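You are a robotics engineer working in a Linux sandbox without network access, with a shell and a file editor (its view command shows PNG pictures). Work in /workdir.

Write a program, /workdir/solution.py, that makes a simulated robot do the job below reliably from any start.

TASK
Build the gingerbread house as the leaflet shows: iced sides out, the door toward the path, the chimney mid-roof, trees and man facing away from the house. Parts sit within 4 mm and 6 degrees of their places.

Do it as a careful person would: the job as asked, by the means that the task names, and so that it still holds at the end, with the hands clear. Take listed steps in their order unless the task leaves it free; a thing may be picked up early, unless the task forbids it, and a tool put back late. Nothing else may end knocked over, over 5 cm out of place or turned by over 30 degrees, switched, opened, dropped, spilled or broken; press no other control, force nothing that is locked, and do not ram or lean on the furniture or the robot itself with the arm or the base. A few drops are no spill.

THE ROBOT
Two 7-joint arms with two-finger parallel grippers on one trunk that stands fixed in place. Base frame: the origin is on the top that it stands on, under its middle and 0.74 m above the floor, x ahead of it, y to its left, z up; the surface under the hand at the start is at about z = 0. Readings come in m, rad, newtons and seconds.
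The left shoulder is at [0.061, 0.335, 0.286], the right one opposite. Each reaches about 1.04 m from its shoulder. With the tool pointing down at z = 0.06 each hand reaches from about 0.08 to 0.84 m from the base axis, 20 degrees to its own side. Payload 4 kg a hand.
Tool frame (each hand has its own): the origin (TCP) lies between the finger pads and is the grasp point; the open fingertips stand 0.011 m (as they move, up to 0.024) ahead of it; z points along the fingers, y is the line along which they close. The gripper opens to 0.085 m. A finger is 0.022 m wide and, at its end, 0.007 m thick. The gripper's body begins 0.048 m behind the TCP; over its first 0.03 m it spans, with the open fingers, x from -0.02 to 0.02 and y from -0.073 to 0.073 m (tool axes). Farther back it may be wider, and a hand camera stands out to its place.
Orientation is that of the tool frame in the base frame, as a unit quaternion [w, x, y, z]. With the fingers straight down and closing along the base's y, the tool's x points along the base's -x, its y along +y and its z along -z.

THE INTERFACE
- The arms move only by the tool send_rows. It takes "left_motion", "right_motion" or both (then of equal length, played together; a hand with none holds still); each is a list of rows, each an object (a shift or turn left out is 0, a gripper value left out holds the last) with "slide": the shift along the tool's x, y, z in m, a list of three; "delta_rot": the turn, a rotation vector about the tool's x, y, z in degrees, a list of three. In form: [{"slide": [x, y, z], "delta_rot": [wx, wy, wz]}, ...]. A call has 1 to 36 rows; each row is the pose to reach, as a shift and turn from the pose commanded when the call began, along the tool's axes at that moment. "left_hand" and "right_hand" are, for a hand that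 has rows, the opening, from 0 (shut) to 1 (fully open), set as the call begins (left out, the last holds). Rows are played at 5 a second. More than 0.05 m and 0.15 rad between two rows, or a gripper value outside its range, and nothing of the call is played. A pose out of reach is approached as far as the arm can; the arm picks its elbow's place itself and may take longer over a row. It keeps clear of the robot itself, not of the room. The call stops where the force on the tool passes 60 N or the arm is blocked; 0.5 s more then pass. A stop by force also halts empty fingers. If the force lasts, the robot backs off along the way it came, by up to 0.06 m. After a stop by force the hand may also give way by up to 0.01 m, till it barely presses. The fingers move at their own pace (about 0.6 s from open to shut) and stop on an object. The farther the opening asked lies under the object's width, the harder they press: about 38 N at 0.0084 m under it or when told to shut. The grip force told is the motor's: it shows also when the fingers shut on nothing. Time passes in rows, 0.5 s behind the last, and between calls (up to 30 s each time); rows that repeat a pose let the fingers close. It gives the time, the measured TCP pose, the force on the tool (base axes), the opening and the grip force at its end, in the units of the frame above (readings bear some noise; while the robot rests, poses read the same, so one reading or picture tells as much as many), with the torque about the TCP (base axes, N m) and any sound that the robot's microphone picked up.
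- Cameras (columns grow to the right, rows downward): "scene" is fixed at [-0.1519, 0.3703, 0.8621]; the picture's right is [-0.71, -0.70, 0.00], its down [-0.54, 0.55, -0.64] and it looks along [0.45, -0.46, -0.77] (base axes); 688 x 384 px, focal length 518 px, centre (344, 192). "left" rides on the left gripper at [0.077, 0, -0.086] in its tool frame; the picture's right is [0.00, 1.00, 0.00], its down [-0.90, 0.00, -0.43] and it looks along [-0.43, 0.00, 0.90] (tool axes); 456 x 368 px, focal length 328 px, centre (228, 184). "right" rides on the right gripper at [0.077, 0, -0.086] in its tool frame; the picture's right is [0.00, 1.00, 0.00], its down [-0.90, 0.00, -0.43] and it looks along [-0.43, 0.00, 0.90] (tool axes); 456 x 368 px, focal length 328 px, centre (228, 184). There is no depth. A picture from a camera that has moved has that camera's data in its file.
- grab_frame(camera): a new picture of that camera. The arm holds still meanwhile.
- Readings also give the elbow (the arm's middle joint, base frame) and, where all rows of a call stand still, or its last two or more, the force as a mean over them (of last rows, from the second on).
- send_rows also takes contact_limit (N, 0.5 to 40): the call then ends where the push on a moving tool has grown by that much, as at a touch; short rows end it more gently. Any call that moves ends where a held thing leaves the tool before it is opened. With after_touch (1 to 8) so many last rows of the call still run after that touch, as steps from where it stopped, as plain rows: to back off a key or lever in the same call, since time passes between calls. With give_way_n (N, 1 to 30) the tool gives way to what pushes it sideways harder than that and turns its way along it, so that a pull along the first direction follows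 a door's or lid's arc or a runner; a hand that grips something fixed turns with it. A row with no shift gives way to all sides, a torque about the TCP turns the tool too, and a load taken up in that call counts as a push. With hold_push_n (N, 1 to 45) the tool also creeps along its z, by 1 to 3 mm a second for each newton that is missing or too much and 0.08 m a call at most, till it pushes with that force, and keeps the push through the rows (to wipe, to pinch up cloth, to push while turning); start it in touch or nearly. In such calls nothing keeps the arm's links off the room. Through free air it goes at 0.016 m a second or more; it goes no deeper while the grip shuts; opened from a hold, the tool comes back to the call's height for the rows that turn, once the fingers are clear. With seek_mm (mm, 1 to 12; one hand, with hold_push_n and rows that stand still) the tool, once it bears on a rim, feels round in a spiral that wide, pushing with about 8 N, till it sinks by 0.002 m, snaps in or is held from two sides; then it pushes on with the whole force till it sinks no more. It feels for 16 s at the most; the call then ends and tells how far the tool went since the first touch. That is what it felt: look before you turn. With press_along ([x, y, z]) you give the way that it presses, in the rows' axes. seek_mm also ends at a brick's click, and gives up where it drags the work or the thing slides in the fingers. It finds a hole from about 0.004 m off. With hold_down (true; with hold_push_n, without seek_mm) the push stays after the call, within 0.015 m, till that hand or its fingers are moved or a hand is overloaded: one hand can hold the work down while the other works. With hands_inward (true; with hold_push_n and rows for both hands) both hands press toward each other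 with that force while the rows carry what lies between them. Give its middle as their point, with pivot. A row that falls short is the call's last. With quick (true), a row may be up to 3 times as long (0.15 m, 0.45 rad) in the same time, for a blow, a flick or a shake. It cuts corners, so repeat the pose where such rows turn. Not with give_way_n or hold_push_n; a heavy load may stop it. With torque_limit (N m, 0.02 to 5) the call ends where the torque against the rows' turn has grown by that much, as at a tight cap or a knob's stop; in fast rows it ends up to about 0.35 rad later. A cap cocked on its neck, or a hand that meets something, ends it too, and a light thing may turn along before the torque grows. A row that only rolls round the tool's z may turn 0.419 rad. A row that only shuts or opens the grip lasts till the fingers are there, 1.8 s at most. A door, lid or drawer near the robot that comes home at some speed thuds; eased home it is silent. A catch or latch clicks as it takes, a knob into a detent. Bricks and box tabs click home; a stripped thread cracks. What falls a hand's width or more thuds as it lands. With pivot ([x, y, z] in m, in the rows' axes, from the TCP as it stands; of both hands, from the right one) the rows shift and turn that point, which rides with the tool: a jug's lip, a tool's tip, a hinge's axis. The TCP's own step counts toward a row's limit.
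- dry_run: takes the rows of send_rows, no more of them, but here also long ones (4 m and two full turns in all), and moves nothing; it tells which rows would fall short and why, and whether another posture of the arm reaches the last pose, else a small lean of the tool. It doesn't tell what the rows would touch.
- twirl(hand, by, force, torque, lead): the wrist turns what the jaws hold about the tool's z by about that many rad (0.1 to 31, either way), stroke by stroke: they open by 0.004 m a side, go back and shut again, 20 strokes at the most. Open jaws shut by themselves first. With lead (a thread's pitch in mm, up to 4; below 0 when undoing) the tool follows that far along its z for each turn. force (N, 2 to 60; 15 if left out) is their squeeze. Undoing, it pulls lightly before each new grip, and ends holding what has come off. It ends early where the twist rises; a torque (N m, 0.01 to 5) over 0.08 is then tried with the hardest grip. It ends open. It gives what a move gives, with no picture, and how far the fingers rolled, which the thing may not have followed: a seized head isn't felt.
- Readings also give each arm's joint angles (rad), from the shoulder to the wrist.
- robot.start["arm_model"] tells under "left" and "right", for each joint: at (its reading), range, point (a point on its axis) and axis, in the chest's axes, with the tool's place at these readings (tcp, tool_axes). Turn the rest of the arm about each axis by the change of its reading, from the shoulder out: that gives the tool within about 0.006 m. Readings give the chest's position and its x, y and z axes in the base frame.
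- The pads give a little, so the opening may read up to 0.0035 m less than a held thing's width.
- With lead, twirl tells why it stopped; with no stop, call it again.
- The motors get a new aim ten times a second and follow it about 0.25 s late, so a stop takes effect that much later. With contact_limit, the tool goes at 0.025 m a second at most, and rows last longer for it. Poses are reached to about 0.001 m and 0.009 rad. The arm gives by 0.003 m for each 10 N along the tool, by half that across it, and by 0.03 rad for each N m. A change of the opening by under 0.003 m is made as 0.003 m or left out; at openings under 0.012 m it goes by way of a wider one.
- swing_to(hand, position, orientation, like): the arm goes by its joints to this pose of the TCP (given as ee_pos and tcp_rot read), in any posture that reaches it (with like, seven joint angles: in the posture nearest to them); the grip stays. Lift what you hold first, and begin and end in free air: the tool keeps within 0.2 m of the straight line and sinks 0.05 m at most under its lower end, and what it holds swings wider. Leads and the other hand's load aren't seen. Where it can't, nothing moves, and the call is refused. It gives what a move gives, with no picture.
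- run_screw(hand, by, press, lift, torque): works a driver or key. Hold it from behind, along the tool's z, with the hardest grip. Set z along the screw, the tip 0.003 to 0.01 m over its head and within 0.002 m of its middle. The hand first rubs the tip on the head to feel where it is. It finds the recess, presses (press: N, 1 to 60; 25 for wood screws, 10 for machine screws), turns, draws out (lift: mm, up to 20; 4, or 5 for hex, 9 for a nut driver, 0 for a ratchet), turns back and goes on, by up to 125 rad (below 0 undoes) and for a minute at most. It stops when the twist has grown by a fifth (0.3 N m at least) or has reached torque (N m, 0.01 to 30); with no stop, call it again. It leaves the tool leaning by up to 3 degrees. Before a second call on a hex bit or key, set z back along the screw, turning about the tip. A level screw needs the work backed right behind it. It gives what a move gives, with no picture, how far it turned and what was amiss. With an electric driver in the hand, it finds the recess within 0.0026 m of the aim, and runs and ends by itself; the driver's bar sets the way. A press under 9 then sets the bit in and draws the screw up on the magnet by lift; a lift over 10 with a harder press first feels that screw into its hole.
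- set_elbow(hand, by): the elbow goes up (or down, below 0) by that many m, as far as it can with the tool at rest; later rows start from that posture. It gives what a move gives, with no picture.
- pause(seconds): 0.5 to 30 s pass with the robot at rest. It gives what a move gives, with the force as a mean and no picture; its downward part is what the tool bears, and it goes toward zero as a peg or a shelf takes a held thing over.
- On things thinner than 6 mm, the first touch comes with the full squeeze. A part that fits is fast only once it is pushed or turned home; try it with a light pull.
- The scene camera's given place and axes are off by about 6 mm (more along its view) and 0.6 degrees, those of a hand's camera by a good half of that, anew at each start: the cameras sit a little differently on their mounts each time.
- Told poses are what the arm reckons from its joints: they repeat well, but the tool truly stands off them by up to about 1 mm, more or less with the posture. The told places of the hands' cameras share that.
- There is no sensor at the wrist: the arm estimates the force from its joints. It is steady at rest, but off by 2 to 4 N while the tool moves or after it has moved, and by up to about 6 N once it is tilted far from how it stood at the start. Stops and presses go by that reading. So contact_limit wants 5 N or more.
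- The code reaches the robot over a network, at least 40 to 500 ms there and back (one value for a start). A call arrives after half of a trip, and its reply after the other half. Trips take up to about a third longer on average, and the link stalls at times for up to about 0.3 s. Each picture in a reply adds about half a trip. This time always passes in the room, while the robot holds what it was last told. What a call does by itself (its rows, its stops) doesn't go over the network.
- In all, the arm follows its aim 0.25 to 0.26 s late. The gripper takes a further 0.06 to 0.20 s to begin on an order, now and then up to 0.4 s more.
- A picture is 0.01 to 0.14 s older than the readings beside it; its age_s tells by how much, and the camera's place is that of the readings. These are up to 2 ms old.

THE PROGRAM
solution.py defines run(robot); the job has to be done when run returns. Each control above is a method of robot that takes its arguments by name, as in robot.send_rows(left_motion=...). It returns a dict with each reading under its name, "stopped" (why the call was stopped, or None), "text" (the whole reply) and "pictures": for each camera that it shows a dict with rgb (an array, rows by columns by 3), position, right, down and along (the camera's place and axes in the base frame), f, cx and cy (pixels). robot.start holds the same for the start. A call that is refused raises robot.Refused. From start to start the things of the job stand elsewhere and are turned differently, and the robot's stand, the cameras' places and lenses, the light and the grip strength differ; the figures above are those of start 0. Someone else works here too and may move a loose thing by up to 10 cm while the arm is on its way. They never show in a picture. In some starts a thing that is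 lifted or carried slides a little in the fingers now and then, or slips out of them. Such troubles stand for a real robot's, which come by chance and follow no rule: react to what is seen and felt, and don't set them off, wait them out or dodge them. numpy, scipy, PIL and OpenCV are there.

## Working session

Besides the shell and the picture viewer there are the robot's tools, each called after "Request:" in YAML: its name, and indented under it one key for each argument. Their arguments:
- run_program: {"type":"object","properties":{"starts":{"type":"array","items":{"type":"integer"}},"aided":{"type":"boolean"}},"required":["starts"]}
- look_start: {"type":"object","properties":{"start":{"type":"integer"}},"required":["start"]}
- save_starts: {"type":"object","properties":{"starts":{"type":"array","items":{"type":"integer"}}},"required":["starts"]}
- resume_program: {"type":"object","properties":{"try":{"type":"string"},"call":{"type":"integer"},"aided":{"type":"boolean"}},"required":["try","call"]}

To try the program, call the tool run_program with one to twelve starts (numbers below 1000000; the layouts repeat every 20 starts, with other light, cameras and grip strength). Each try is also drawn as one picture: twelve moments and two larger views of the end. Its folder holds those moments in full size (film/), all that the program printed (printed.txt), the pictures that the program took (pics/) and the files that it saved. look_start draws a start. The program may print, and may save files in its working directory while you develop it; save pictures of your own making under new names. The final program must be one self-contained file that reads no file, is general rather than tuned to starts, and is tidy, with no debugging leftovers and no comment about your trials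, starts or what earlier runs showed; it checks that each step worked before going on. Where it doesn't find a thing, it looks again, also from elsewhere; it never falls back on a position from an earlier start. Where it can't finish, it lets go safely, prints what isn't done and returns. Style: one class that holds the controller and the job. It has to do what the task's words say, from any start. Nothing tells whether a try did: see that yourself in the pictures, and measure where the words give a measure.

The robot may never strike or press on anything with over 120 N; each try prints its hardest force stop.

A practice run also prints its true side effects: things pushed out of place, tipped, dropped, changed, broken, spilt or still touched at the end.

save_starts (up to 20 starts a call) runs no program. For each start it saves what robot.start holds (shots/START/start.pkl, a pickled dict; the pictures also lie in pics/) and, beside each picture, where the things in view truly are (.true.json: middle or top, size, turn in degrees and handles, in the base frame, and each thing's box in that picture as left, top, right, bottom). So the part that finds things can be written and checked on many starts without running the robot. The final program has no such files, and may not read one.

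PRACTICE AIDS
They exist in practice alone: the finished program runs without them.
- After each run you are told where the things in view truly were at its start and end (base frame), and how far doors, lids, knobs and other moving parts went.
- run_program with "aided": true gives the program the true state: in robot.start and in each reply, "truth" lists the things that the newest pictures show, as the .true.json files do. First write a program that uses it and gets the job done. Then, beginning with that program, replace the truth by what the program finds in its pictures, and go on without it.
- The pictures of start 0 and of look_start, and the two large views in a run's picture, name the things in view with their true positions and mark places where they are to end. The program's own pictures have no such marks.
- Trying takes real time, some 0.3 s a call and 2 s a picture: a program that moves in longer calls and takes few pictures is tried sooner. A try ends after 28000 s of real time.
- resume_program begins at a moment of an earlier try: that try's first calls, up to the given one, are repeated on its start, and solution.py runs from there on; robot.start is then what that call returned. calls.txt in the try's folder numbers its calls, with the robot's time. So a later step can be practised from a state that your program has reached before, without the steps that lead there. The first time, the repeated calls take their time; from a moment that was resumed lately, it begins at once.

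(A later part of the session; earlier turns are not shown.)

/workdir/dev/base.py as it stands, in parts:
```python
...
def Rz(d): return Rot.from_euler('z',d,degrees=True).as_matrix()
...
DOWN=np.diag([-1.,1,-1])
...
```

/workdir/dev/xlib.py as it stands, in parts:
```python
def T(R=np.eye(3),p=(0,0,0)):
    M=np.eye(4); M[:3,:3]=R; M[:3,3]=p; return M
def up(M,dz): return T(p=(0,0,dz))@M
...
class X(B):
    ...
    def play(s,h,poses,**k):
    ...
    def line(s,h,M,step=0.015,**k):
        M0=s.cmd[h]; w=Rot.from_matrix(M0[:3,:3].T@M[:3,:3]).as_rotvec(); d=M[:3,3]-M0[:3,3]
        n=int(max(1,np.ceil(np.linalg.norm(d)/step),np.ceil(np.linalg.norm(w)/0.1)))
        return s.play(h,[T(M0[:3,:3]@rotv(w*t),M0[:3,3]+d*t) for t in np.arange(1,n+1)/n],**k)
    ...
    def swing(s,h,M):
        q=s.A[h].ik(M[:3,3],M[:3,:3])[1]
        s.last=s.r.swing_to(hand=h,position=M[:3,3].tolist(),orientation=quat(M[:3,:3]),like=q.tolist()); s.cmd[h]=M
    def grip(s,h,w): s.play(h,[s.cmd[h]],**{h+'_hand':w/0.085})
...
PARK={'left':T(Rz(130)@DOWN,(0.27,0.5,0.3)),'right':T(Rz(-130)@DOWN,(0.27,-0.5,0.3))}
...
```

Request:
run_program:
  starts: [0,3,9]
  aided: true

```text
start 0: the program ran to its end; ended at 186 s after 122 calls; force stops 0; side effects: none; picture: runs/007_start0/film.png
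truly, at the start (base frame, m): cake board middle [0.309, 0.02, 0.022], turned -91.0 degrees; gingerbread wall middle [0.224, 0.212, 0.044], turned -91.0 degrees; gingerbread wall middle [0.284, 0.21, 0.044], turned -91.0 degrees; gingerbread door gable middle [0.349, 0.214, 0.062], turned -91.0 degrees; gingerbread window gable middle [0.419, 0.212, 0.062], turned -91.0 degrees; gingerbread roof middle [0.309, -0.17, 0.023], turned -91.0 degrees; gingerbread roof middle [0.409, -0.173, 0.023], turned -91.0 degrees; gingerbread chimney middle [0.343, -0.302, 0.033], turned -28.0 degrees; gingerbread tree middle [0.231, -0.124, 0.045], turned -91.0 degrees; gingerbread man middle [0.23, -0.191, 0.042], turned -91.0 degrees; gingerbread tree middle [0.228, -0.258, 0.045], turned -91.0 degrees; leaflet middle [0.598, -0.169, 0.133], turned -88.0 degrees; yellow t-shirt middle [0.624, 0.186, 0.035], its own corners (two of the hem, then the upper outer ends) [[0.648, 0.126, 0.001], [0.601, 0.177, 0.001], [0.635, 0.292, 0.001], [0.663, 0.21, 0.001]], the middle of its top edge [0.645, 0.202, 0.077], 17% lying open; parts board middle [0.314, 0.02, 0.011], turned -91.0 degrees
truly, at the end (base frame, m): cake board middle [0.309, 0.02, 0.022], turned -91.0 degrees; gingerbread wall middle [0.224, 0.212, 0.044], turned -91.0 degrees; gingerbread wall middle [0.284, 0.21, 0.044], turned -91.0 degrees; gingerbread door gable middle [0.349, 0.214, 0.062], turned -91.0 degrees; gingerbread window gable middle [0.419, 0.212, 0.062], turned -91.0 degrees; gingerbread roof middle [0.309, -0.17, 0.023], turned -91.0 degrees; gingerbread roof middle [0.409, -0.173, 0.023], turned -91.0 degrees; gingerbread chimney middle [0.343, -0.302, 0.033], turned -28.0 degrees; gingerbread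 tree middle [0.231, -0.124, 0.045], turned -91.0 degrees; gingerbread man middle [0.23, -0.191, 0.042], turned -91.0 degrees; gingerbread tree middle [0.228, -0.258, 0.045], turned -91.0 degrees; leaflet middle [0.598, -0.169, 0.133], turned -88.0 degrees; parts board middle [0.314, 0.02, 0.011], turned -91.0 degrees
wall -0.5 (0.0059, 0.2) 0.0059 0.0 [0.3, 0.6, -0.7]
wall 0.5 (0.0059, 0.1) 0.0059 0.1 [0.4, 0.6, -0.8]
wall 1 (0.0059, 5.5) 0.0059 5.6 [0.5, 0.6, -0.8]
wall 1.5 (0.0055, 6.6) 0.0055 6.7 [0.5, 0.6, -0.9]
wall 2 (0.0055, 6.3) 0.0055 6.6 [0.5, 0.7, -0.9]
wall 2.5 (0.0055, 6.9) 0.0055 6.3 [0.5, 0.7, -0.8]
wall 3 (0.0055, 13.6) 0.0055 13.7 [0.4, 0.6, -0.8]
wall 4 (0.0053, 35.0) 0.0048 35.6 [0.2, 0.7, -0.5]
wall 5 (0.0048, 35.2) 0.0048 35.4 [0.3, 0.7, -0.6]
tree -0.5 (0.0059, 0.6) 0.0059 0.0 [-0.6, 0.3, -0.7]
tree 0.5 (0.0059, 0.1) 0.0059 0.1 [-0.6, 0.3, -0.7]
tree 1 (0.0055, 5.4) 0.0055 6.1 [-0.6, 0.3, -0.8]
tree 1.5 (0.0055, 6.9) 0.0055 6.7 [-0.6, 0.3, -0.7]
tree 2 (0.0055, 6.7) 0.0055 6.6 [-0.5, 0.4, -0.8]
tree 2.5 (0.0055, 6.0) 0.0055 7.0 [-0.5, 0.3, -0.8]
tree 3 (0.0055, 13.4) 0.0055 13.8 [-0.8, -0.5, 1.7]
tree 4 (0.0044, 34.4) 0.0035 33.2 [-0.9, -0.2, 0.3]
tree 5 (0.0035, 33.9) 0.0035 33.5 [-0.9, -0.2, 0.3]
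roof -0.5 (0.02, 0.0) 0.02 0.0 [0.4, 0.6, -0.6]
roof 0.5 (0.0187, 0.0) 0.0187 0.0 [0.4, 0.6, -0.6]
roof 1 (0.0185, 1.4) 0.0185 0.8 [0.3, 0.5, -0.7]
roof 1.5 (0.0185, 2.6) 0.0185 2.9 [0.3, 0.6, -0.5]
roof 2 (0.018, 3.0) 0.018 3.0 [0.3, 0.6, -0.6]
roof 2.5 (0.018, 3.6) 0.018 3.4 [0.4, 0.6, -0.6]
roof 3 (0.018, 6.1) 0.018 6.4 [0.4, 0.5, -0.5]
roof 4 (0.018, 6.5) 0.018 7.1 [0.3, 0.6, -0.5]
roof 5 (0.0176, 9.8) 0.0176 9.2 [0.4, 0.6, -0.5]
chimney -0.5 (0.024, 0.0) 0.024 0.0 [0.1, 0.7, 0.9]
chimney 0.5 (0.024, 2.2) 0.0235 1.8 [0.2, 0.9, 1.0]
chimney 1 (0.0235, 1.8) 0.0235 2.1 [0.2, 0.9, 1.1]
chimney 1.5 (0.0231, 2.6) 0.0231 3.2 [0.0, 1.0, 1.2]
chimney 2 (0.0231, 3.0) 0.0231 3.4 [0.2, 0.9, 1.3]
chimney 2.5 (0.0229, 6.0) 0.0229 5.9 [0.2, 0.9, 1.4]
chimney 3 (0.0229, 6.6) 0.0229 7.1 [-0.1, 1.1, 1.3]
chimney 4 (0.0229, 10.0) 0.0229 10.0 [-0.1, 0.9, 1.4]
chimney 5 (0.0229, 11.4) 0.0229 11.5 [-0.1, 1.0, 1.5]

start 3: the program ran to its end; ended at 172 s after 122 calls; force stops 0; side effects: none; picture: runs/007_start3/film.png
truly, at the start (base frame, m): cake board middle [0.326, 0.035, 0.022], turned -91.0 degrees; gingerbread wall middle [0.241, 0.227, 0.044], turned -91.0 degrees; gingerbread wall middle [0.301, 0.225, 0.044], turned -91.0 degrees; gingerbread door gable middle [0.366, 0.229, 0.062], turned -91.0 degrees; gingerbread window gable middle [0.436, 0.227, 0.062], turned -91.0 degrees; gingerbread roof middle [0.325, -0.155, 0.023], turned -91.0 degrees; gingerbread roof middle [0.425, -0.158, 0.023], turned -91.0 degrees; gingerbread chimney middle [0.308, -0.272, 0.033], turned -1.0 degrees; gingerbread tree middle [0.248, -0.108, 0.045], turned -91.0 degrees; gingerbread man middle [0.246, -0.175, 0.042], turned -91.0 degrees; gingerbread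 tree middle [0.244, -0.243, 0.045], turned -91.0 degrees; leaflet middle [0.6, -0.175, 0.133], turned -90.0 degrees; yellow t-shirt middle [0.624, 0.186, 0.035], its own corners (two of the hem, then the upper outer ends) [[0.648, 0.126, 0.001], [0.601, 0.177, 0.001], [0.635, 0.292, 0.001], [0.663, 0.21, 0.001]], the middle of its top edge [0.645, 0.202, 0.077], 17% lying open; parts board middle [0.331, 0.035, 0.011], turned -91.0 degrees
truly, at the end (base frame, m): cake board middle [0.326, 0.035, 0.022], turned -91.0 degrees; gingerbread wall middle [0.241, 0.227, 0.044], turned -91.0 degrees; gingerbread wall middle [0.301, 0.225, 0.044], turned -91.0 degrees; gingerbread door gable middle [0.366, 0.229, 0.062], turned -91.0 degrees; gingerbread window gable middle [0.436, 0.227, 0.062], turned -91.0 degrees; gingerbread roof middle [0.325, -0.156, 0.023], turned -92.0 degrees; gingerbread roof middle [0.425, -0.158, 0.023], turned -91.0 degrees; gingerbread chimney middle [0.308, -0.272, 0.033], turned -1.0 degrees; gingerbread tree middle [0.249, -0.108, 0.045], turned -91.0 degrees; gingerbread man middle [0.246, -0.175, 0.042], turned -91.0 degrees; gingerbread tree middle [0.244, -0.243, 0.045], turned -91.0 degrees; leaflet middle [0.6, -0.175, 0.133], turned -90.0 degrees; parts board middle [0.331, 0.035, 0.011], turned -91.0 degrees
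wall -0.5 (0.0068, 0.1) 0.0068 0.0 [1.1, -1.7, -0.5]
wall 0.5 (0.006, 0.7) 0.006 0.2 [0.6, -0.9, -1.3]
wall 1 (0.006, 4.6) 0.006 5.4 [0.6, -1.0, -1.2]
wall 1.5 (0.0056, 4.8) 0.0056 4.9 [1.6, -1.2, -1.8]
wall 2 (0.0056, 5.4) 0.0056 5.0 [0.8, -0.7, -1.4]
wall 2.5 (0.0052, 27.3) 0.0052 26.5 [0.8, -0.7, -1.4]
wall 3 (0.0052, 27.6) 0.0052 27.8 [0.9, -0.8, -1.4]
wall 4 (0.0052, 27.6) 0.0052 27.3 [0.8, -0.7, -1.3]
wall 5 (0.0052, 27.4) 0.0052 27.3 [0.9, -0.7, -1.5]
tree -0.5 (0.006, 0.3) 0.006 0.6 [-1.0, -1.3, 0.1]
tree 0.5 (0.006, 0.0) 0.006 0.0 [-0.9, -1.3, 0.1]
tree 1 (0.0056, 4.7) 0.0056 4.7 [-1.1, -1.2, 0.1]
tree 1.5 (0.0056, 5.4) 0.0056 5.2 [-1.0, -1.2, 0.2]
tree 2 (0.0056, 5.1) 0.0056 5.0 [-1.1, -1.2, 0.1]
tree 2.5 (0.0044, 26.8) 0.004 26.4 [-1.0, -1.2, 0.2]
tree 3 (0.004, 26.7) 0.004 26.1 [-1.0, -1.3, 0.1]
tree 4 (0.004, 26.8) 0.004 25.8 [-1.0, -1.3, 0.3]
tree 5 (0.004, 25.5) 0.004 26.1 [-0.8, -1.3, 0.2]
roof -0.5 (0.02, 0.1) 0.02 0.1 [0.1, -1.3, -0.8]
roof 0.5 (0.0188, 0.0) 0.0188 0.1 [0.1, -1.4, -0.8]
roof 1 (0.0184, 1.0) 0.0184 1.3 [0.1, -1.3, -0.7]
roof 1.5 (0.0184, 2.9) 0.0184 1.9 [0.0, -1.4, -0.8]
roof 2 (0.0184, 3.0) 0.0184 2.2 [0.2, -1.4, -0.7]
roof 2.5 (0.0184, 4.7) 0.0184 4.9 [0.1, -1.3, -0.7]
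roof 3 (0.0184, 5.5) 0.018 5.4 [0.1, -1.4, -0.9]
roof 4 (0.018, 7.6) 0.018 7.8 [0.6, -1.2, -0.6]
roof 5 (0.018, 12.6) 0.0176 12.5 [0.4, -1.1, -0.5]
chimney -0.5 (0.0244, 0.1) 0.0244 0.0 [0.1, 0.1, 0.3]
chimney 0.5 (0.024, 2.3) 0.0236 1.1 [0.1, 0.1, 0.2]
chimney 1 (0.0236, 2.7) 0.0236 2.3 [0.0, 0.1, 0.3]
chimney 1.5 (0.0236, 3.0) 0.0236 2.7 [0.1, 0.0, 0.2]
chimney 2 (0.0236, 3.5) 0.0236 4.1 [0.2, 0.1, 0.3]
chimney 2.5 (0.0232, 5.1) 0.0232 5.0 [0.0, 0.2, 0.2]
chimney 3 (0.0232, 5.2) 0.0232 6.4 [0.1, 0.1, 0.5]
chimney 4 (0.0228, 8.7) 0.0228 8.4 [0.1, 0.2, 0.5]
chimney 5 (0.0224, 13.2) 0.0224 13.4 [0.1, 0.2, 0.5]

start 9: the program ran to its end; ended at 170 s after 122 calls; force stops 0; side effects: none; picture: runs/007_start9/film.png
truly, at the start (base frame, m): cake board middle [0.319, 0.013, 0.022], turned -89.0 degrees; gingerbread wall middle [0.227, 0.203, 0.044], turned -89.0 degrees; gingerbread wall middle [0.287, 0.203, 0.044], turned -89.0 degrees; gingerbread door gable middle [0.352, 0.209, 0.062], turned -89.0 degrees; gingerbread window gable middle [0.422, 0.209, 0.062], turned -89.0 degrees; gingerbread roof middle [0.325, -0.176, 0.023], turned -89.0 degrees; gingerbread roof middle [0.425, -0.176, 0.023], turned -89.0 degrees; gingerbread chimney middle [0.302, -0.269, 0.033], turned 57.0 degrees; gingerbread tree middle [0.245, -0.132, 0.045], turned -89.0 degrees; gingerbread man middle [0.246, -0.199, 0.042], turned -89.0 degrees; gingerbread tree middle [0.246, -0.267, 0.045], turned -89.0 degrees; leaflet middle [0.6, -0.175, 0.133], turned -90.0 degrees; yellow t-shirt middle [0.624, 0.186, 0.035], its own corners (two of the hem, then the upper outer ends) [[0.648, 0.126, 0.001], [0.601, 0.177, 0.001], [0.635, 0.292, 0.001],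 [0.663, 0.21, 0.001]], the middle of its top edge [0.645, 0.202, 0.077], 17% lying open; parts board middle [0.324, 0.014, 0.011], turned -89.0 degrees
truly, at the end (base frame, m): cake board middle [0.319, 0.013, 0.022], turned -89.0 degrees; gingerbread wall middle [0.227, 0.203, 0.044], turned -89.0 degrees; gingerbread wall middle [0.286, 0.203, 0.044], turned -89.0 degrees; gingerbread door gable middle [0.352, 0.209, 0.062], turned -89.0 degrees; gingerbread window gable middle [0.422, 0.209, 0.062], turned -89.0 degrees; gingerbread roof middle [0.325, -0.177, 0.023], turned -90.0 degrees; gingerbread roof middle [0.425, -0.176, 0.023], turned -89.0 degrees; gingerbread chimney middle [0.302, -0.269, 0.033], turned 57.0 degrees; gingerbread tree middle [0.245, -0.132, 0.045], turned -89.0 degrees; gingerbread man middle [0.246, -0.199, 0.042], turned -89.0 degrees; gingerbread tree middle [0.246, -0.267, 0.045], turned -89.0 degrees; leaflet middle [0.6, -0.175, 0.133], turned -90.0 degrees; parts board middle [0.324, 0.014, 0.011], turned -89.0 degrees
wall -0.5 (0.0072, 0.1) 0.0072 0.1 [0.3, -0.7, 1.5]
wall 0.5 (0.0061, 4.3) 0.0061 5.1 [0.3, -0.8, 1.5]
wall 1 (0.0053, 33.5) 0.0046 32.7 [0.2, -0.6, 1.8]
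wall 1.5 (0.0049, 5.6) 0.0049 5.4 [0.1, -0.5, 1.6]
wall 2 (0.0049, 5.2) 0.0049 5.1 [0.2, -0.6, 1.8]
wall 2.5 (0.0046, 33.9) 0.0046 33.5 [0.3, -0.5, 1.6]
wall 3 (0.0049, 11.9) 0.0049 12.2 [0.2, -0.6, 1.7]
wall 4 (0.0046, 33.9) 0.0046 33.2 [-1.4, -0.5, 0.6]
wall 5 (0.0046, 33.2) 0.0046 33.2 [-1.4, -0.6, 0.5]
tree -0.5 (0.0061, 0.3) 0.0061 0.4 [1.0, 0.5, 1.0]
tree 0.5 (0.0061, 0.1) 0.0061 0.0 [1.2, 0.4, 1.1]
tree 1 (0.0057, 5.8) 0.0057 5.4 [1.4, 0.3, 1.1]
tree 1.5 (0.0057, 6.3) 0.0057 6.9 [1.2, 0.3, 1.2]
tree 2 (0.0057, 6.5) 0.0057 6.4 [1.3, 0.4, 1.3]
tree 2.5 (0.0049, 34.5) 0.0034 32.2 [1.2, 0.2, 1.3]
tree 3 (0.0034, 11.3) 0.0034 10.6 [1.3, 0.3, 1.2]
tree 4 (0.0034, 32.6) 0.0034 32.3 [1.3, 0.5, 1.3]
tree 5 (0.0034, 32.7) 0.0034 32.5 [1.2, 0.5, 1.3]
roof -0.5 (0.0201, 0.1) 0.0201 0.1 [2.6, 0.1, -1.6]
roof 0.5 (0.0186, 0.1) 0.0186 0.1 [2.6, 0.1, -1.7]
roof 1 (0.0182, 1.7) 0.0182 1.5 [2.4, -0.4, -1.1]
roof 1.5 (0.0182, 2.8) 0.0182 2.9 [2.2, -0.4, -1.3]
roof 2 (0.0182, 3.1) 0.0182 3.0 [-0.3, 0.3, 0.0]
roof 2.5 (0.0179, 3.8) 0.0179 4.4 [0.1, -0.5, -0.5]
roof 3 (0.0179, 6.3) 0.0179 6.9 [-0.1, -0.5, -0.3]
roof 4 (0.0179, 9.7) 0.0179 9.1 [-0.1, -0.5, -0.7]
roof 5 (0.0175, 12.9) 0.0175 13.6 [0.0, -0.5, -0.7]
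chimney -0.5 (0.0243, 0.1) 0.0243 0.0 [-0.9, 1.0, -1.0]
chimney 0.5 (0.0239, 2.0) 0.0236 1.5 [-0.9, 0.9, -1.0]
chimney 1 (0.0236, 2.6) 0.0236 1.7 [-0.9, 1.0, -1.0]
chimney 1.5 (0.0236, 3.3) 0.0236 3.1 [-0.8, 1.0, -1.1]
chimney 2 (0.0232, 5.0) 0.0232 4.9 [-0.8, 1.0, -1.0]
chimney 2.5 (0.0232, 6.4) 0.0232 5.9 [-0.8, 1.0, -1.0]
chimney 3 (0.0232, 7.4) 0.0232 7.1 [-0.8, 1.1, -0.9]
chimney 4 (0.0228, 9.8) 0.0228 10.0 [-1.0, 1.0, -0.9]
chimney 5 (0.0224, 14.1) 0.0228 14.0 [-1.0, 1.0, -1.0]
```

```bash
cd /workdir; ls runs; paste <(cut -d'[' -f1 runs/007_start0/printed.txt) <(cut -d'[' -f1 runs/008_start3/printed.txt) <(cut -d'[' -f1 runs/009_start9/printed.txt) | column -t -s$'\t'
```

```text
002_start14
003_start0
004_start0
005_start0
006_start0
007_start0
007_start3
007_start9bash: column: command not found
cut: runs/008_start3/printed.txt: No such file or directory
cut: runs/009_start9/printed.txt: No such file or directory
```

```bash
cd /workdir && cat > dev/ex6.py <<'E'
    seen={t['name'].replace('gingerbread ','')+str(t['centre']):t for t in b.r.start['truth']}
    def get(n): return sorted([t for k,t in seen.items() if k.startswith(n)],key=lambda t:t['centre'][0])
    b.swing('right',PARK['right'])
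    h='left'
    for n,t,z,pre in (('wall',get('wall')[1],0.075,9.5),('door',get('door')[0],0.104,12.5),('window',get('window')[0],0.104,16),('tree',max(get('tree'),key=lambda t:t['centre'][1]),0.066,26),('man',get('man')[0],0.068,9.5)):
        c=np.array(t['centre'])
        R=Rz(t['yaw']+180)@DOWN
        M=T(R,[c[0],c[1],z]); b.swing(h,up(M,0.12)); b.line(h,M,**{h+'_hand':26/85})
        out=f'{n} pre {pre}: '
        for u in (5.2,4.8,4.5,4.8,4.5,4.2,4.5,4.2,3.9,3.9):
            b.grip(h,pre/1000); b.play(h,[M]*3,**{h+'_hand':u/85})
            out+=f" {u}>{b.last[h+'_gripper_width']*1000:.1f}/{b.last[h+'_gripper_force']:.0f}"
        print(out); b.grip(h,0.02)
        b.line(h,up(M,0.12))
E
cat dev/base.py dev/kin.py dev/xlib.py dev/ex6.py > solution.py
```

```text
(no output)
```

Request:
run_program:
  starts: [3,9,14,17]
  aided: true

```text
start 3: the program ran to its end; ended at 168 s after 121 calls; force stops 0; side effects: none; picture: runs/008_start3/film.png
truly, at the start (base frame, m): cake board middle [0.326, 0.035, 0.022], turned -91.0 degrees; gingerbread wall middle [0.241, 0.227, 0.044], turned -91.0 degrees; gingerbread wall middle [0.301, 0.225, 0.044], turned -91.0 degrees; gingerbread door gable middle [0.366, 0.229, 0.062], turned -91.0 degrees; gingerbread window gable middle [0.436, 0.227, 0.062], turned -91.0 degrees; gingerbread roof middle [0.325, -0.155, 0.023], turned -91.0 degrees; gingerbread roof middle [0.425, -0.158, 0.023], turned -91.0 degrees; gingerbread chimney middle [0.308, -0.272, 0.033], turned -1.0 degrees; gingerbread tree middle [0.248, -0.108, 0.045], turned -91.0 degrees; gingerbread man middle [0.246, -0.175, 0.042], turned -91.0 degrees; gingerbread tree middle [0.244, -0.243, 0.045], turned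 -91.0 degrees; leaflet middle [0.6, -0.175, 0.133], turned -90.0 degrees; yellow t-shirt middle [0.624, 0.186, 0.035], its own corners (two of the hem, then the upper outer ends) [[0.648, 0.126, 0.001], [0.601, 0.177, 0.001], [0.635, 0.292, 0.001], [0.663, 0.21, 0.001]], the middle of its top edge [0.645, 0.202, 0.077], 17% lying open; parts board middle [0.331, 0.035, 0.011], turned -91.0 degrees
truly, at the end (base frame, m): cake board middle [0.326, 0.035, 0.022], turned -91.0 degrees; gingerbread wall middle [0.241, 0.227, 0.044], turned -91.0 degrees; gingerbread door gable middle [0.366, 0.229, 0.062], turned -91.0 degrees; gingerbread window gable middle [0.436, 0.227, 0.062], turned -91.0 degrees; gingerbread roof middle [0.325, -0.155, 0.023], turned -91.0 degrees; gingerbread roof middle [0.425, -0.158, 0.023], turned -91.0 degrees; gingerbread chimney middle [0.308, -0.272, 0.033], turned -1.0 degrees; gingerbread tree middle [0.248, -0.108, 0.045], turned -91.0 degrees; gingerbread man middle [0.246, -0.175, 0.042], turned -91.0 degrees; gingerbread tree middle [0.244, -0.243, 0.045], turned -91.0 degrees; parts board middle [0.331, 0.035, 0.011], turned -91.0 degrees; leaflet middle [0.6, -0.175, 0.133], turned -90.0 degrees
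wall pre 9.5:  5.2>6.0/0 4.8>6.0/4 4.5>6.0/5 4.8>5.6/5 4.5>5.6/6 4.2>5.6/5 4.5>5.6/5 4.2>5.6/5 3.9>5.6/6 3.9>5.6/5
door pre 12.5:  5.2>6.0/0 4.8>6.0/5 4.5>5.6/5 4.8>5.6/6 4.5>6.0/5 4.2>5.6/5 4.5>5.6/5 4.2>5.6/5 3.9>5.6/5 3.9>5.6/5
window pre 16:  5.2>6.0/0 4.8>5.6/5 4.5>5.6/5 4.8>5.6/5 4.5>5.6/5 4.2>5.6/5 4.5>5.6/5 4.2>5.6/6 3.9>5.6/5 3.9>5.6/5
tree pre 26:  5.2>6.0/0 4.8>5.6/5 4.5>5.6/5 4.8>5.6/5 4.5>5.6/5 4.2>5.6/6 4.5>5.6/5 4.2>5.6/5 3.9>5.6/5 3.9>5.6/6
man pre 9.5:  5.2>6.0/2 4.8>5.6/5 4.5>5.6/5 4.8>5.6/6 4.5>5.6/6 4.2>5.6/6 4.5>5.6/6 4.2>5.6/6 3.9>5.6/5 3.9>5.6/6

start 9: the program ran to its end; ended at 169 s after 121 calls; force stops 0; side effects: none; picture: runs/008_start9/film.png
truly, at the start (base frame, m): cake board middle [0.319, 0.013, 0.022], turned -89.0 degrees; gingerbread wall middle [0.227, 0.203, 0.044], turned -89.0 degrees; gingerbread wall middle [0.287, 0.203, 0.044], turned -89.0 degrees; gingerbread door gable middle [0.352, 0.209, 0.062], turned -89.0 degrees; gingerbread window gable middle [0.422, 0.209, 0.062], turned -89.0 degrees; gingerbread roof middle [0.325, -0.176, 0.023], turned -89.0 degrees; gingerbread roof middle [0.425, -0.176, 0.023], turned -89.0 degrees; gingerbread chimney middle [0.302, -0.269, 0.033], turned 57.0 degrees; gingerbread tree middle [0.245, -0.132, 0.045], turned -89.0 degrees; gingerbread man middle [0.246, -0.199, 0.042], turned -89.0 degrees; gingerbread tree middle [0.246, -0.267, 0.045], turned -89.0 degrees; leaflet middle [0.6, -0.175, 0.133], turned -90.0 degrees; yellow t-shirt middle [0.624, 0.186, 0.035], its own corners (two of the hem, then the upper outer ends) [[0.648, 0.126, 0.001], [0.601, 0.177, 0.001], [0.635, 0.292, 0.001], [0.663, 0.21, 0.001]], the middle of its top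 edge [0.645, 0.202, 0.077], 17% lying open; parts board middle [0.324, 0.014, 0.011], turned -89.0 degrees
truly, at the end (base frame, m): cake board middle [0.319, 0.013, 0.022], turned -89.0 degrees; gingerbread wall middle [0.227, 0.203, 0.044], turned -89.0 degrees; gingerbread door gable middle [0.352, 0.209, 0.062], turned -89.0 degrees; gingerbread window gable middle [0.422, 0.21, 0.062], turned -89.0 degrees; gingerbread roof middle [0.325, -0.176, 0.023], turned -89.0 degrees; gingerbread roof middle [0.425, -0.176, 0.023], turned -89.0 degrees; gingerbread chimney middle [0.301, -0.269, 0.033], turned 57.0 degrees; parts board middle [0.324, 0.014, 0.011], turned -89.0 degrees; leaflet middle [0.6, -0.175, 0.133], turned -90.0 degrees
wall pre 9.5:  5.2>6.1/4 4.8>5.7/6 4.5>5.7/6 4.8>5.7/6 4.5>5.7/6 4.2>5.7/6 4.5>5.7/7 4.2>5.7/7 3.9>5.7/7 3.9>5.7/7
door pre 12.5:  5.2>6.1/0 4.8>5.7/6 4.5>5.7/6 4.8>5.7/6 4.5>5.7/6 4.2>5.7/6 4.5>5.7/6 4.2>5.7/7 3.9>5.7/6 3.9>5.7/7
window pre 16:  5.2>6.1/0 4.8>5.7/6 4.5>5.7/6 4.8>5.7/6 4.5>5.7/7 4.2>5.7/7 4.5>5.7/6 4.2>5.7/6 3.9>5.7/6 3.9>5.7/6
tree pre 26:  5.2>6.1/0 4.8>5.7/6 4.5>5.7/6 4.8>5.7/6 4.5>5.7/6 4.2>5.7/7 4.5>5.7/6 4.2>5.7/7 3.9>5.7/7 3.9>5.7/7
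man pre 9.5:  5.2>5.7/5 4.8>5.7/6 4.5>5.7/6 4.8>5.7/7 4.5>5.7/7 4.2>5.7/6 4.5>5.7/7 4.2>5.7/7 3.9>5.7/6 3.9>5.7/7

start 14: the program ran to its end; ended at 168 s after 121 calls; force stops 0; side effects: none; picture: runs/008_start14/film.png
truly, at the start (base frame, m): cake board middle [0.316, 0.02, 0.022], turned -93.0 degrees; gingerbread wall middle [0.236, 0.215, 0.044], turned -93.0 degrees; gingerbread wall middle [0.295, 0.212, 0.044], turned -93.0 degrees; gingerbread door gable middle [0.361, 0.213, 0.062], turned -93.0 degrees; gingerbread window gable middle [0.431, 0.21, 0.062], turned -93.0 degrees; gingerbread roof middle [0.31, -0.17, 0.023], turned -93.0 degrees; gingerbread roof middle [0.41, -0.175, 0.023], turned -93.0 degrees; gingerbread chimney middle [0.42, -0.341, 0.015], turned -100.0 degrees; gingerbread tree middle [0.233, -0.121, 0.045], turned -93.0 degrees; gingerbread man middle [0.23, -0.187, 0.042], turned -93.0 degrees; gingerbread tree middle [0.227, -0.255, 0.045], turned -93.0 degrees; leaflet middle [0.6, -0.175, 0.133], turned -90.0 degrees; yellow t-shirt middle [0.624, 0.186, 0.035], its own corners (two of the hem, then the upper outer ends) [[0.648, 0.126, 0.001], [0.601, 0.177, 0.001], [0.635, 0.292, 0.001], [0.663, 0.21, 0.001]], the middle of its top edge [0.645, 0.202, 0.077], 17% lying open; parts board middle [0.321, 0.02, 0.011], turned -93.0 degrees
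truly, at the end (base frame, m): cake board middle [0.316, 0.02, 0.022], turned -93.0 degrees; gingerbread door gable middle [0.361, 0.213, 0.062], turned -93.0 degrees; gingerbread window gable middle [0.43, 0.21, 0.062], turned -93.0 degrees; gingerbread roof middle [0.41, -0.175, 0.023], turned -93.0 degrees; gingerbread man middle [0.23, -0.187, 0.042], turned -93.0 degrees; gingerbread tree middle [0.227, -0.255, 0.045], turned -93.0 degrees; parts board middle [0.321, 0.02, 0.011], turned -93.0 degrees; leaflet middle [0.6, -0.175, 0.133], turned -90.0 degrees
wall pre 9.5:  5.2>6.0/0 4.8>5.6/5 4.5>5.6/5 4.8>4.4/29 4.5>4.8/4 4.2>4.8/5 4.5>4.8/4 4.2>4.8/4 3.9>4.8/4 3.9>4.8/5
door pre 12.5:  5.2>6.0/0 4.8>6.0/5 4.5>5.6/6 4.8>5.6/6 4.5>5.6/6 4.2>5.6/5 4.5>5.6/6 4.2>5.6/6 3.9>5.6/6 3.9>5.6/6
window pre 16:  5.2>6.0/0 4.8>5.6/6 4.5>5.6/6 4.8>5.6/6 4.5>5.6/5 4.2>5.6/6 4.5>5.6/6 4.2>5.6/5 3.9>5.6/5 3.9>5.6/6
tree pre 26:  5.2>6.0/0 4.8>5.6/5 4.5>5.6/5 4.8>5.6/5 4.5>5.6/6 4.2>5.6/6 4.5>5.6/6 4.2>5.6/6 3.9>5.6/6 3.9>5.6/6
man pre 9.5:  5.2>6.0/5 4.8>5.6/5 4.5>5.6/6 4.8>5.6/6 4.5>5.6/6 4.2>5.6/6 4.5>5.6/6 4.2>5.6/6 3.9>5.6/6 3.9>5.6/6

start 17: the program ran to its end; ended at 191 s after 121 calls; force stops 0; side effects: none; picture: runs/008_start17/film.png
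truly, at the start (base frame, m): cake board middle [0.332, -0.025, 0.022], turned -90.0 degrees; gingerbread wall middle [0.24, 0.165, 0.044], turned -90.0 degrees; gingerbread wall middle [0.3, 0.165, 0.044], turned -90.0 degrees; gingerbread door gable middle [0.365, 0.171, 0.062], turned -90.0 degrees; gingerbread window gable middle [0.435, 0.171, 0.062], turned -90.0 degrees; gingerbread roof middle [0.337, -0.215, 0.023], turned -90.0 degrees; gingerbread roof middle [0.437, -0.214, 0.023], turned -90.0 degrees; gingerbread chimney middle [0.454, -0.338, 0.033], turned 20.0 degrees; gingerbread tree middle [0.257, -0.17, 0.045], turned -90.0 degrees; gingerbread man middle [0.258, -0.237, 0.042], turned -90.0 degrees; gingerbread tree middle [0.258, -0.305, 0.045], turned -90.0 degrees; leaflet middle [0.6, -0.225, 0.133], turned -90.0 degrees; parts board middle [0.337, -0.025, 0.011], turned -90.0 degrees; yellow t-shirt middle [0.624, 0.136, 0.035], its own corners (two of the hem, then the upper outer ends) [[0.648, 0.076, 0.001], [0.601, 0.127, 0.001], [0.635, 0.242, 0.001], [0.663, 0.16, 0.001]], the middle of its top edge [0.645, 0.152, 0.077], 17% lying open
truly, at the end (base frame, m): cake board middle [0.332, -0.025, 0.022], turned -90.0 degrees; gingerbread wall middle [0.24, 0.165, 0.044], turned -90.0 degrees; gingerbread wall middle [0.3, 0.165, 0.044], turned -90.0 degrees; gingerbread door gable middle [0.365, 0.17, 0.062], turned -90.0 degrees; gingerbread window gable middle [0.435, 0.171, 0.062], turned -90.0 degrees; gingerbread roof middle [0.337, -0.215, 0.023], turned -90.0 degrees; gingerbread roof middle [0.437, -0.214, 0.023], turned -90.0 degrees; gingerbread tree middle [0.257, -0.17, 0.045], turned -90.0 degrees; gingerbread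 man middle [0.258, -0.237, 0.042], turned -90.0 degrees; gingerbread tree middle [0.258, -0.305, 0.045], turned -90.0 degrees; parts board middle [0.337, -0.025, 0.011], turned -90.0 degrees; leaflet middle [0.6, -0.225, 0.133], turned -90.0 degrees
wall pre 9.5:  5.2>5.9/0 4.8>5.5/7 4.5>5.5/8 4.8>5.5/8 4.5>5.5/8 4.2>5.5/8 4.5>5.5/7 4.2>5.5/8 3.9>3.9/39 3.9>3.1/39
door pre 12.5:  5.2>5.9/1 4.8>5.5/6 4.5>5.5/8 4.8>5.5/8 4.5>5.5/8 4.2>5.5/8 4.5>5.5/8 4.2>5.5/8 3.9>4.3/40 3.9>3.9/40
window pre 16:  5.2>5.9/1 4.8>5.5/7 4.5>5.5/7 4.8>5.5/8 4.5>5.5/8 4.2>5.5/7 4.5>5.5/8 4.2>5.5/8 3.9>3.9/40 3.9>3.5/40
tree pre 26:  5.2>5.9/0 4.8>5.5/8 4.5>5.5/8 4.8>5.5/8 4.5>5.5/8 4.2>5.5/8 4.5>5.5/8 4.2>5.5/8 3.9>3.9/40 3.9>3.9/40
man pre 9.5:  5.2>5.9/5 4.8>5.5/8 4.5>5.5/8 4.8>5.5/8 4.5>5.5/8 4.2>5.5/8 4.5>5.5/8 4.2>5.5/8 3.9>4.3/40 3.9>3.9/41
```

```bash
cd /workdir; ls; ls dev runs; cat dev/base.py dev/kin.py
```

```text
dev
pics
runs
shots
solution.py
start0
view
dev:
base.py
cal0.pkl
calib0.py
calib1.py
ex1.py
ex2.py
ex3.py
ex4.py
ex5.py
ex6.py
kin.py
mont.py
rect.py
show.py
t1.py
t2.py
xlib.py

runs:
002_start14
003_start0
004_start0
005_start0
006_start0
007_start0
007_start3
007_start9
008_start14
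008_start17
008_start3
008_start9
import numpy as np, pickle, time
from scipy.spatial.transform import Rotation as Rot
def unit(v):
    v=np.asarray(v,float); return v/np.linalg.norm(v)
def Rz(d): return Rot.from_euler('z',d,degrees=True).as_matrix()
def Ry(d): return Rot.from_euler('y',d,degrees=True).as_matrix()
def Rx(d): return Rot.from_euler('x',d,degrees=True).as_matrix()
DOWN=np.diag([-1.,1,-1])
CAMP=np.array([0.077,0,-0.086])
CAMR=np.array([[0,1,0],[-0.9026,0,-0.4305],[-0.4305,0,0.9026]]).T
class B:
    def __init__(s,robot):
        s.r=robot; s.last=robot.start; s.n=0; s.shots=[]
    def pose(s,h):
        q=s.last[h+'_tcp_rot']
        return np.array(s.last[h+'_ee_pos']),Rot.from_quat([q[1],q[2],q[3],q[0]]).as_matrix()
    def rows(s,h,p,R,step=0.04,ang=0.13):
        p0,R0=s.pose(h)
        d=R0.T@(np.asarray(p)-p0); w=Rot.from_matrix(R0.T@R).as_rotvec()
        n=int(max(1,np.ceil(np.linalg.norm(d)/step),np.ceil(np.linalg.norm(w)/ang)))
        return [{'slide':list(map(float,d*(i+1)/n)),'delta_rot':list(map(float,np.degrees(w)*(i+1)/n))} for i in range(n)]
    def go(s,h,p,R,grip=None,step=0.04,**k):
        while True:
            rows=s.rows(h,p,R,step)
            a={h+'_motion':rows[:36]}
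            if grip is not None: a[h+'_hand']=grip
            s.last=s.r.send_rows(**a,**k)
            if len(rows)<=36 or s.last['stopped']: break
        p1,R1=s.pose(h)
        print('go',h,np.round(p,4),'err',np.round((p1-p)*1000,1),round(np.degrees(Rot.from_matrix(R1.T@R).magnitude()),2),s.last['stopped'],'F',s.last[h+'_wrist_force'],'w',s.last[h+'_gripper_width'],'q',s.last[h+'_joint angles'],list(s.last.get('pictures',{})))
        return s.last
    def shot(s,h,tag=''):
        r=s.r.grab_frame(camera=h)
        pic=r['pictures'][h]
        s.shots.append(dict(tag=tag,cam=h,pic=pic,pose=s.pose(h) if h!='scene' else None,truth=r.get('truth')))
        return r
    def look(s,h,target,dist,R,tag=''):
        along=R@CAMR[:,2]
        cam=np.asarray(target)-dist*along
        s.go(h,cam-R@CAMP,R)
        return s.shot(h,tag)
    def save(s):
        pickle.dump(s.shots,open('shots.pkl','wb'))
def rotv(w):
    a=np.sqrt(w@w)
    K=np.array([[0,-w[2],w[1]],[w[2],0,-w[0]],[-w[1],w[0],0]])
    if a<1e-9: return np.eye(3)+K
    return np.eye(3)+np.sin(a)/a*K+(1-np.cos(a))/a**2*K@K
class Arm:
    def __init__(s,start,h):
        m=start['arm_model'][h]; C=np.array(start['chest axes']).T; o=np.array(start['chest position'])
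        s.at=np.array(m['at']); s.lim=np.array(m['range'])
        s.pt=np.array(m['point'])@C.T+o; s.ax=np.array(m['axis'])@C.T; s.ax/=np.linalg.norm(s.ax,axis=1)[:,None]
        s.tcp=C@m['tcp']+o; s.R=C@Rot.from_matrix(np.array(m['tool_axes']).T).as_matrix(); s.sg=1 if h=='left' else -1
    def fk(s,q):
        R=np.eye(3); t=np.zeros(3); P=[];A=[]
        for i in range(7):
            P.append(R@s.pt[i]+t); A.append(R@s.ax[i])
            M=rotv(s.ax[i]*(q[i]-s.at[i])); t=t+R@(s.pt[i]-M@s.pt[i]); R=R@M
        return R@s.tcp+t,R@s.R,np.array(P),np.array(A)
    def solve(s,p,R,q,free):
        q=np.array(q,float)
        for it in range(60):
            p1,R1,P,A=s.fk(q)
            e=np.r_[p-p1,0.3*Rot.from_matrix(R@R1.T).as_rotvec()]
            if e@e<1e-8: return q
            J=np.vstack([np.cross(A,p1-P).T,0.3*A.T])[:,free]
            d=J.T@np.linalg.solve(J@J.T+1e-4*np.eye(6),e)
            q[free]+=d*min(1,0.5/abs(d).max())
        return None
    def ik(s,p,R):
        w=p-0.31*R[:,2]-s.pt[1]; az=np.arctan2(w[1],w[0]); best=None
        for q3 in (0,-0.35,0.35,-0.7,0.7,-1.05,1.05):
            q=np.array([-s.sg*az,0.5,q3,1.7,0,1.0,0])
            p1,R1,P,A=s.fk(q)
            q[6]=np.arctan2(np.cross(R1[:,0],R[:,0])@A[6],R1[:,0]@R[:,0])
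            q=s.solve(p,R,q,[0,1,3,4,5,6])
            if q is None: continue
            q=(q+np.pi)%(2*np.pi)-np.pi
            m=np.minimum(q-s.lim[:,0],s.lim[:,1]-q)
            c=0.3*q3**2+0.1*q[4]**2+20*(np.maximum(0.35-m,0)**2).sum()+(100 if m.min()<0.03 else 0)
            if best is None or c<best[0]: best=(c,q)
        return best
def quat(R):
    q=Rot.from_matrix(R).as_quat(); return [float(q[3]),float(q[0]),float(q[1]),float(q[2])]
```

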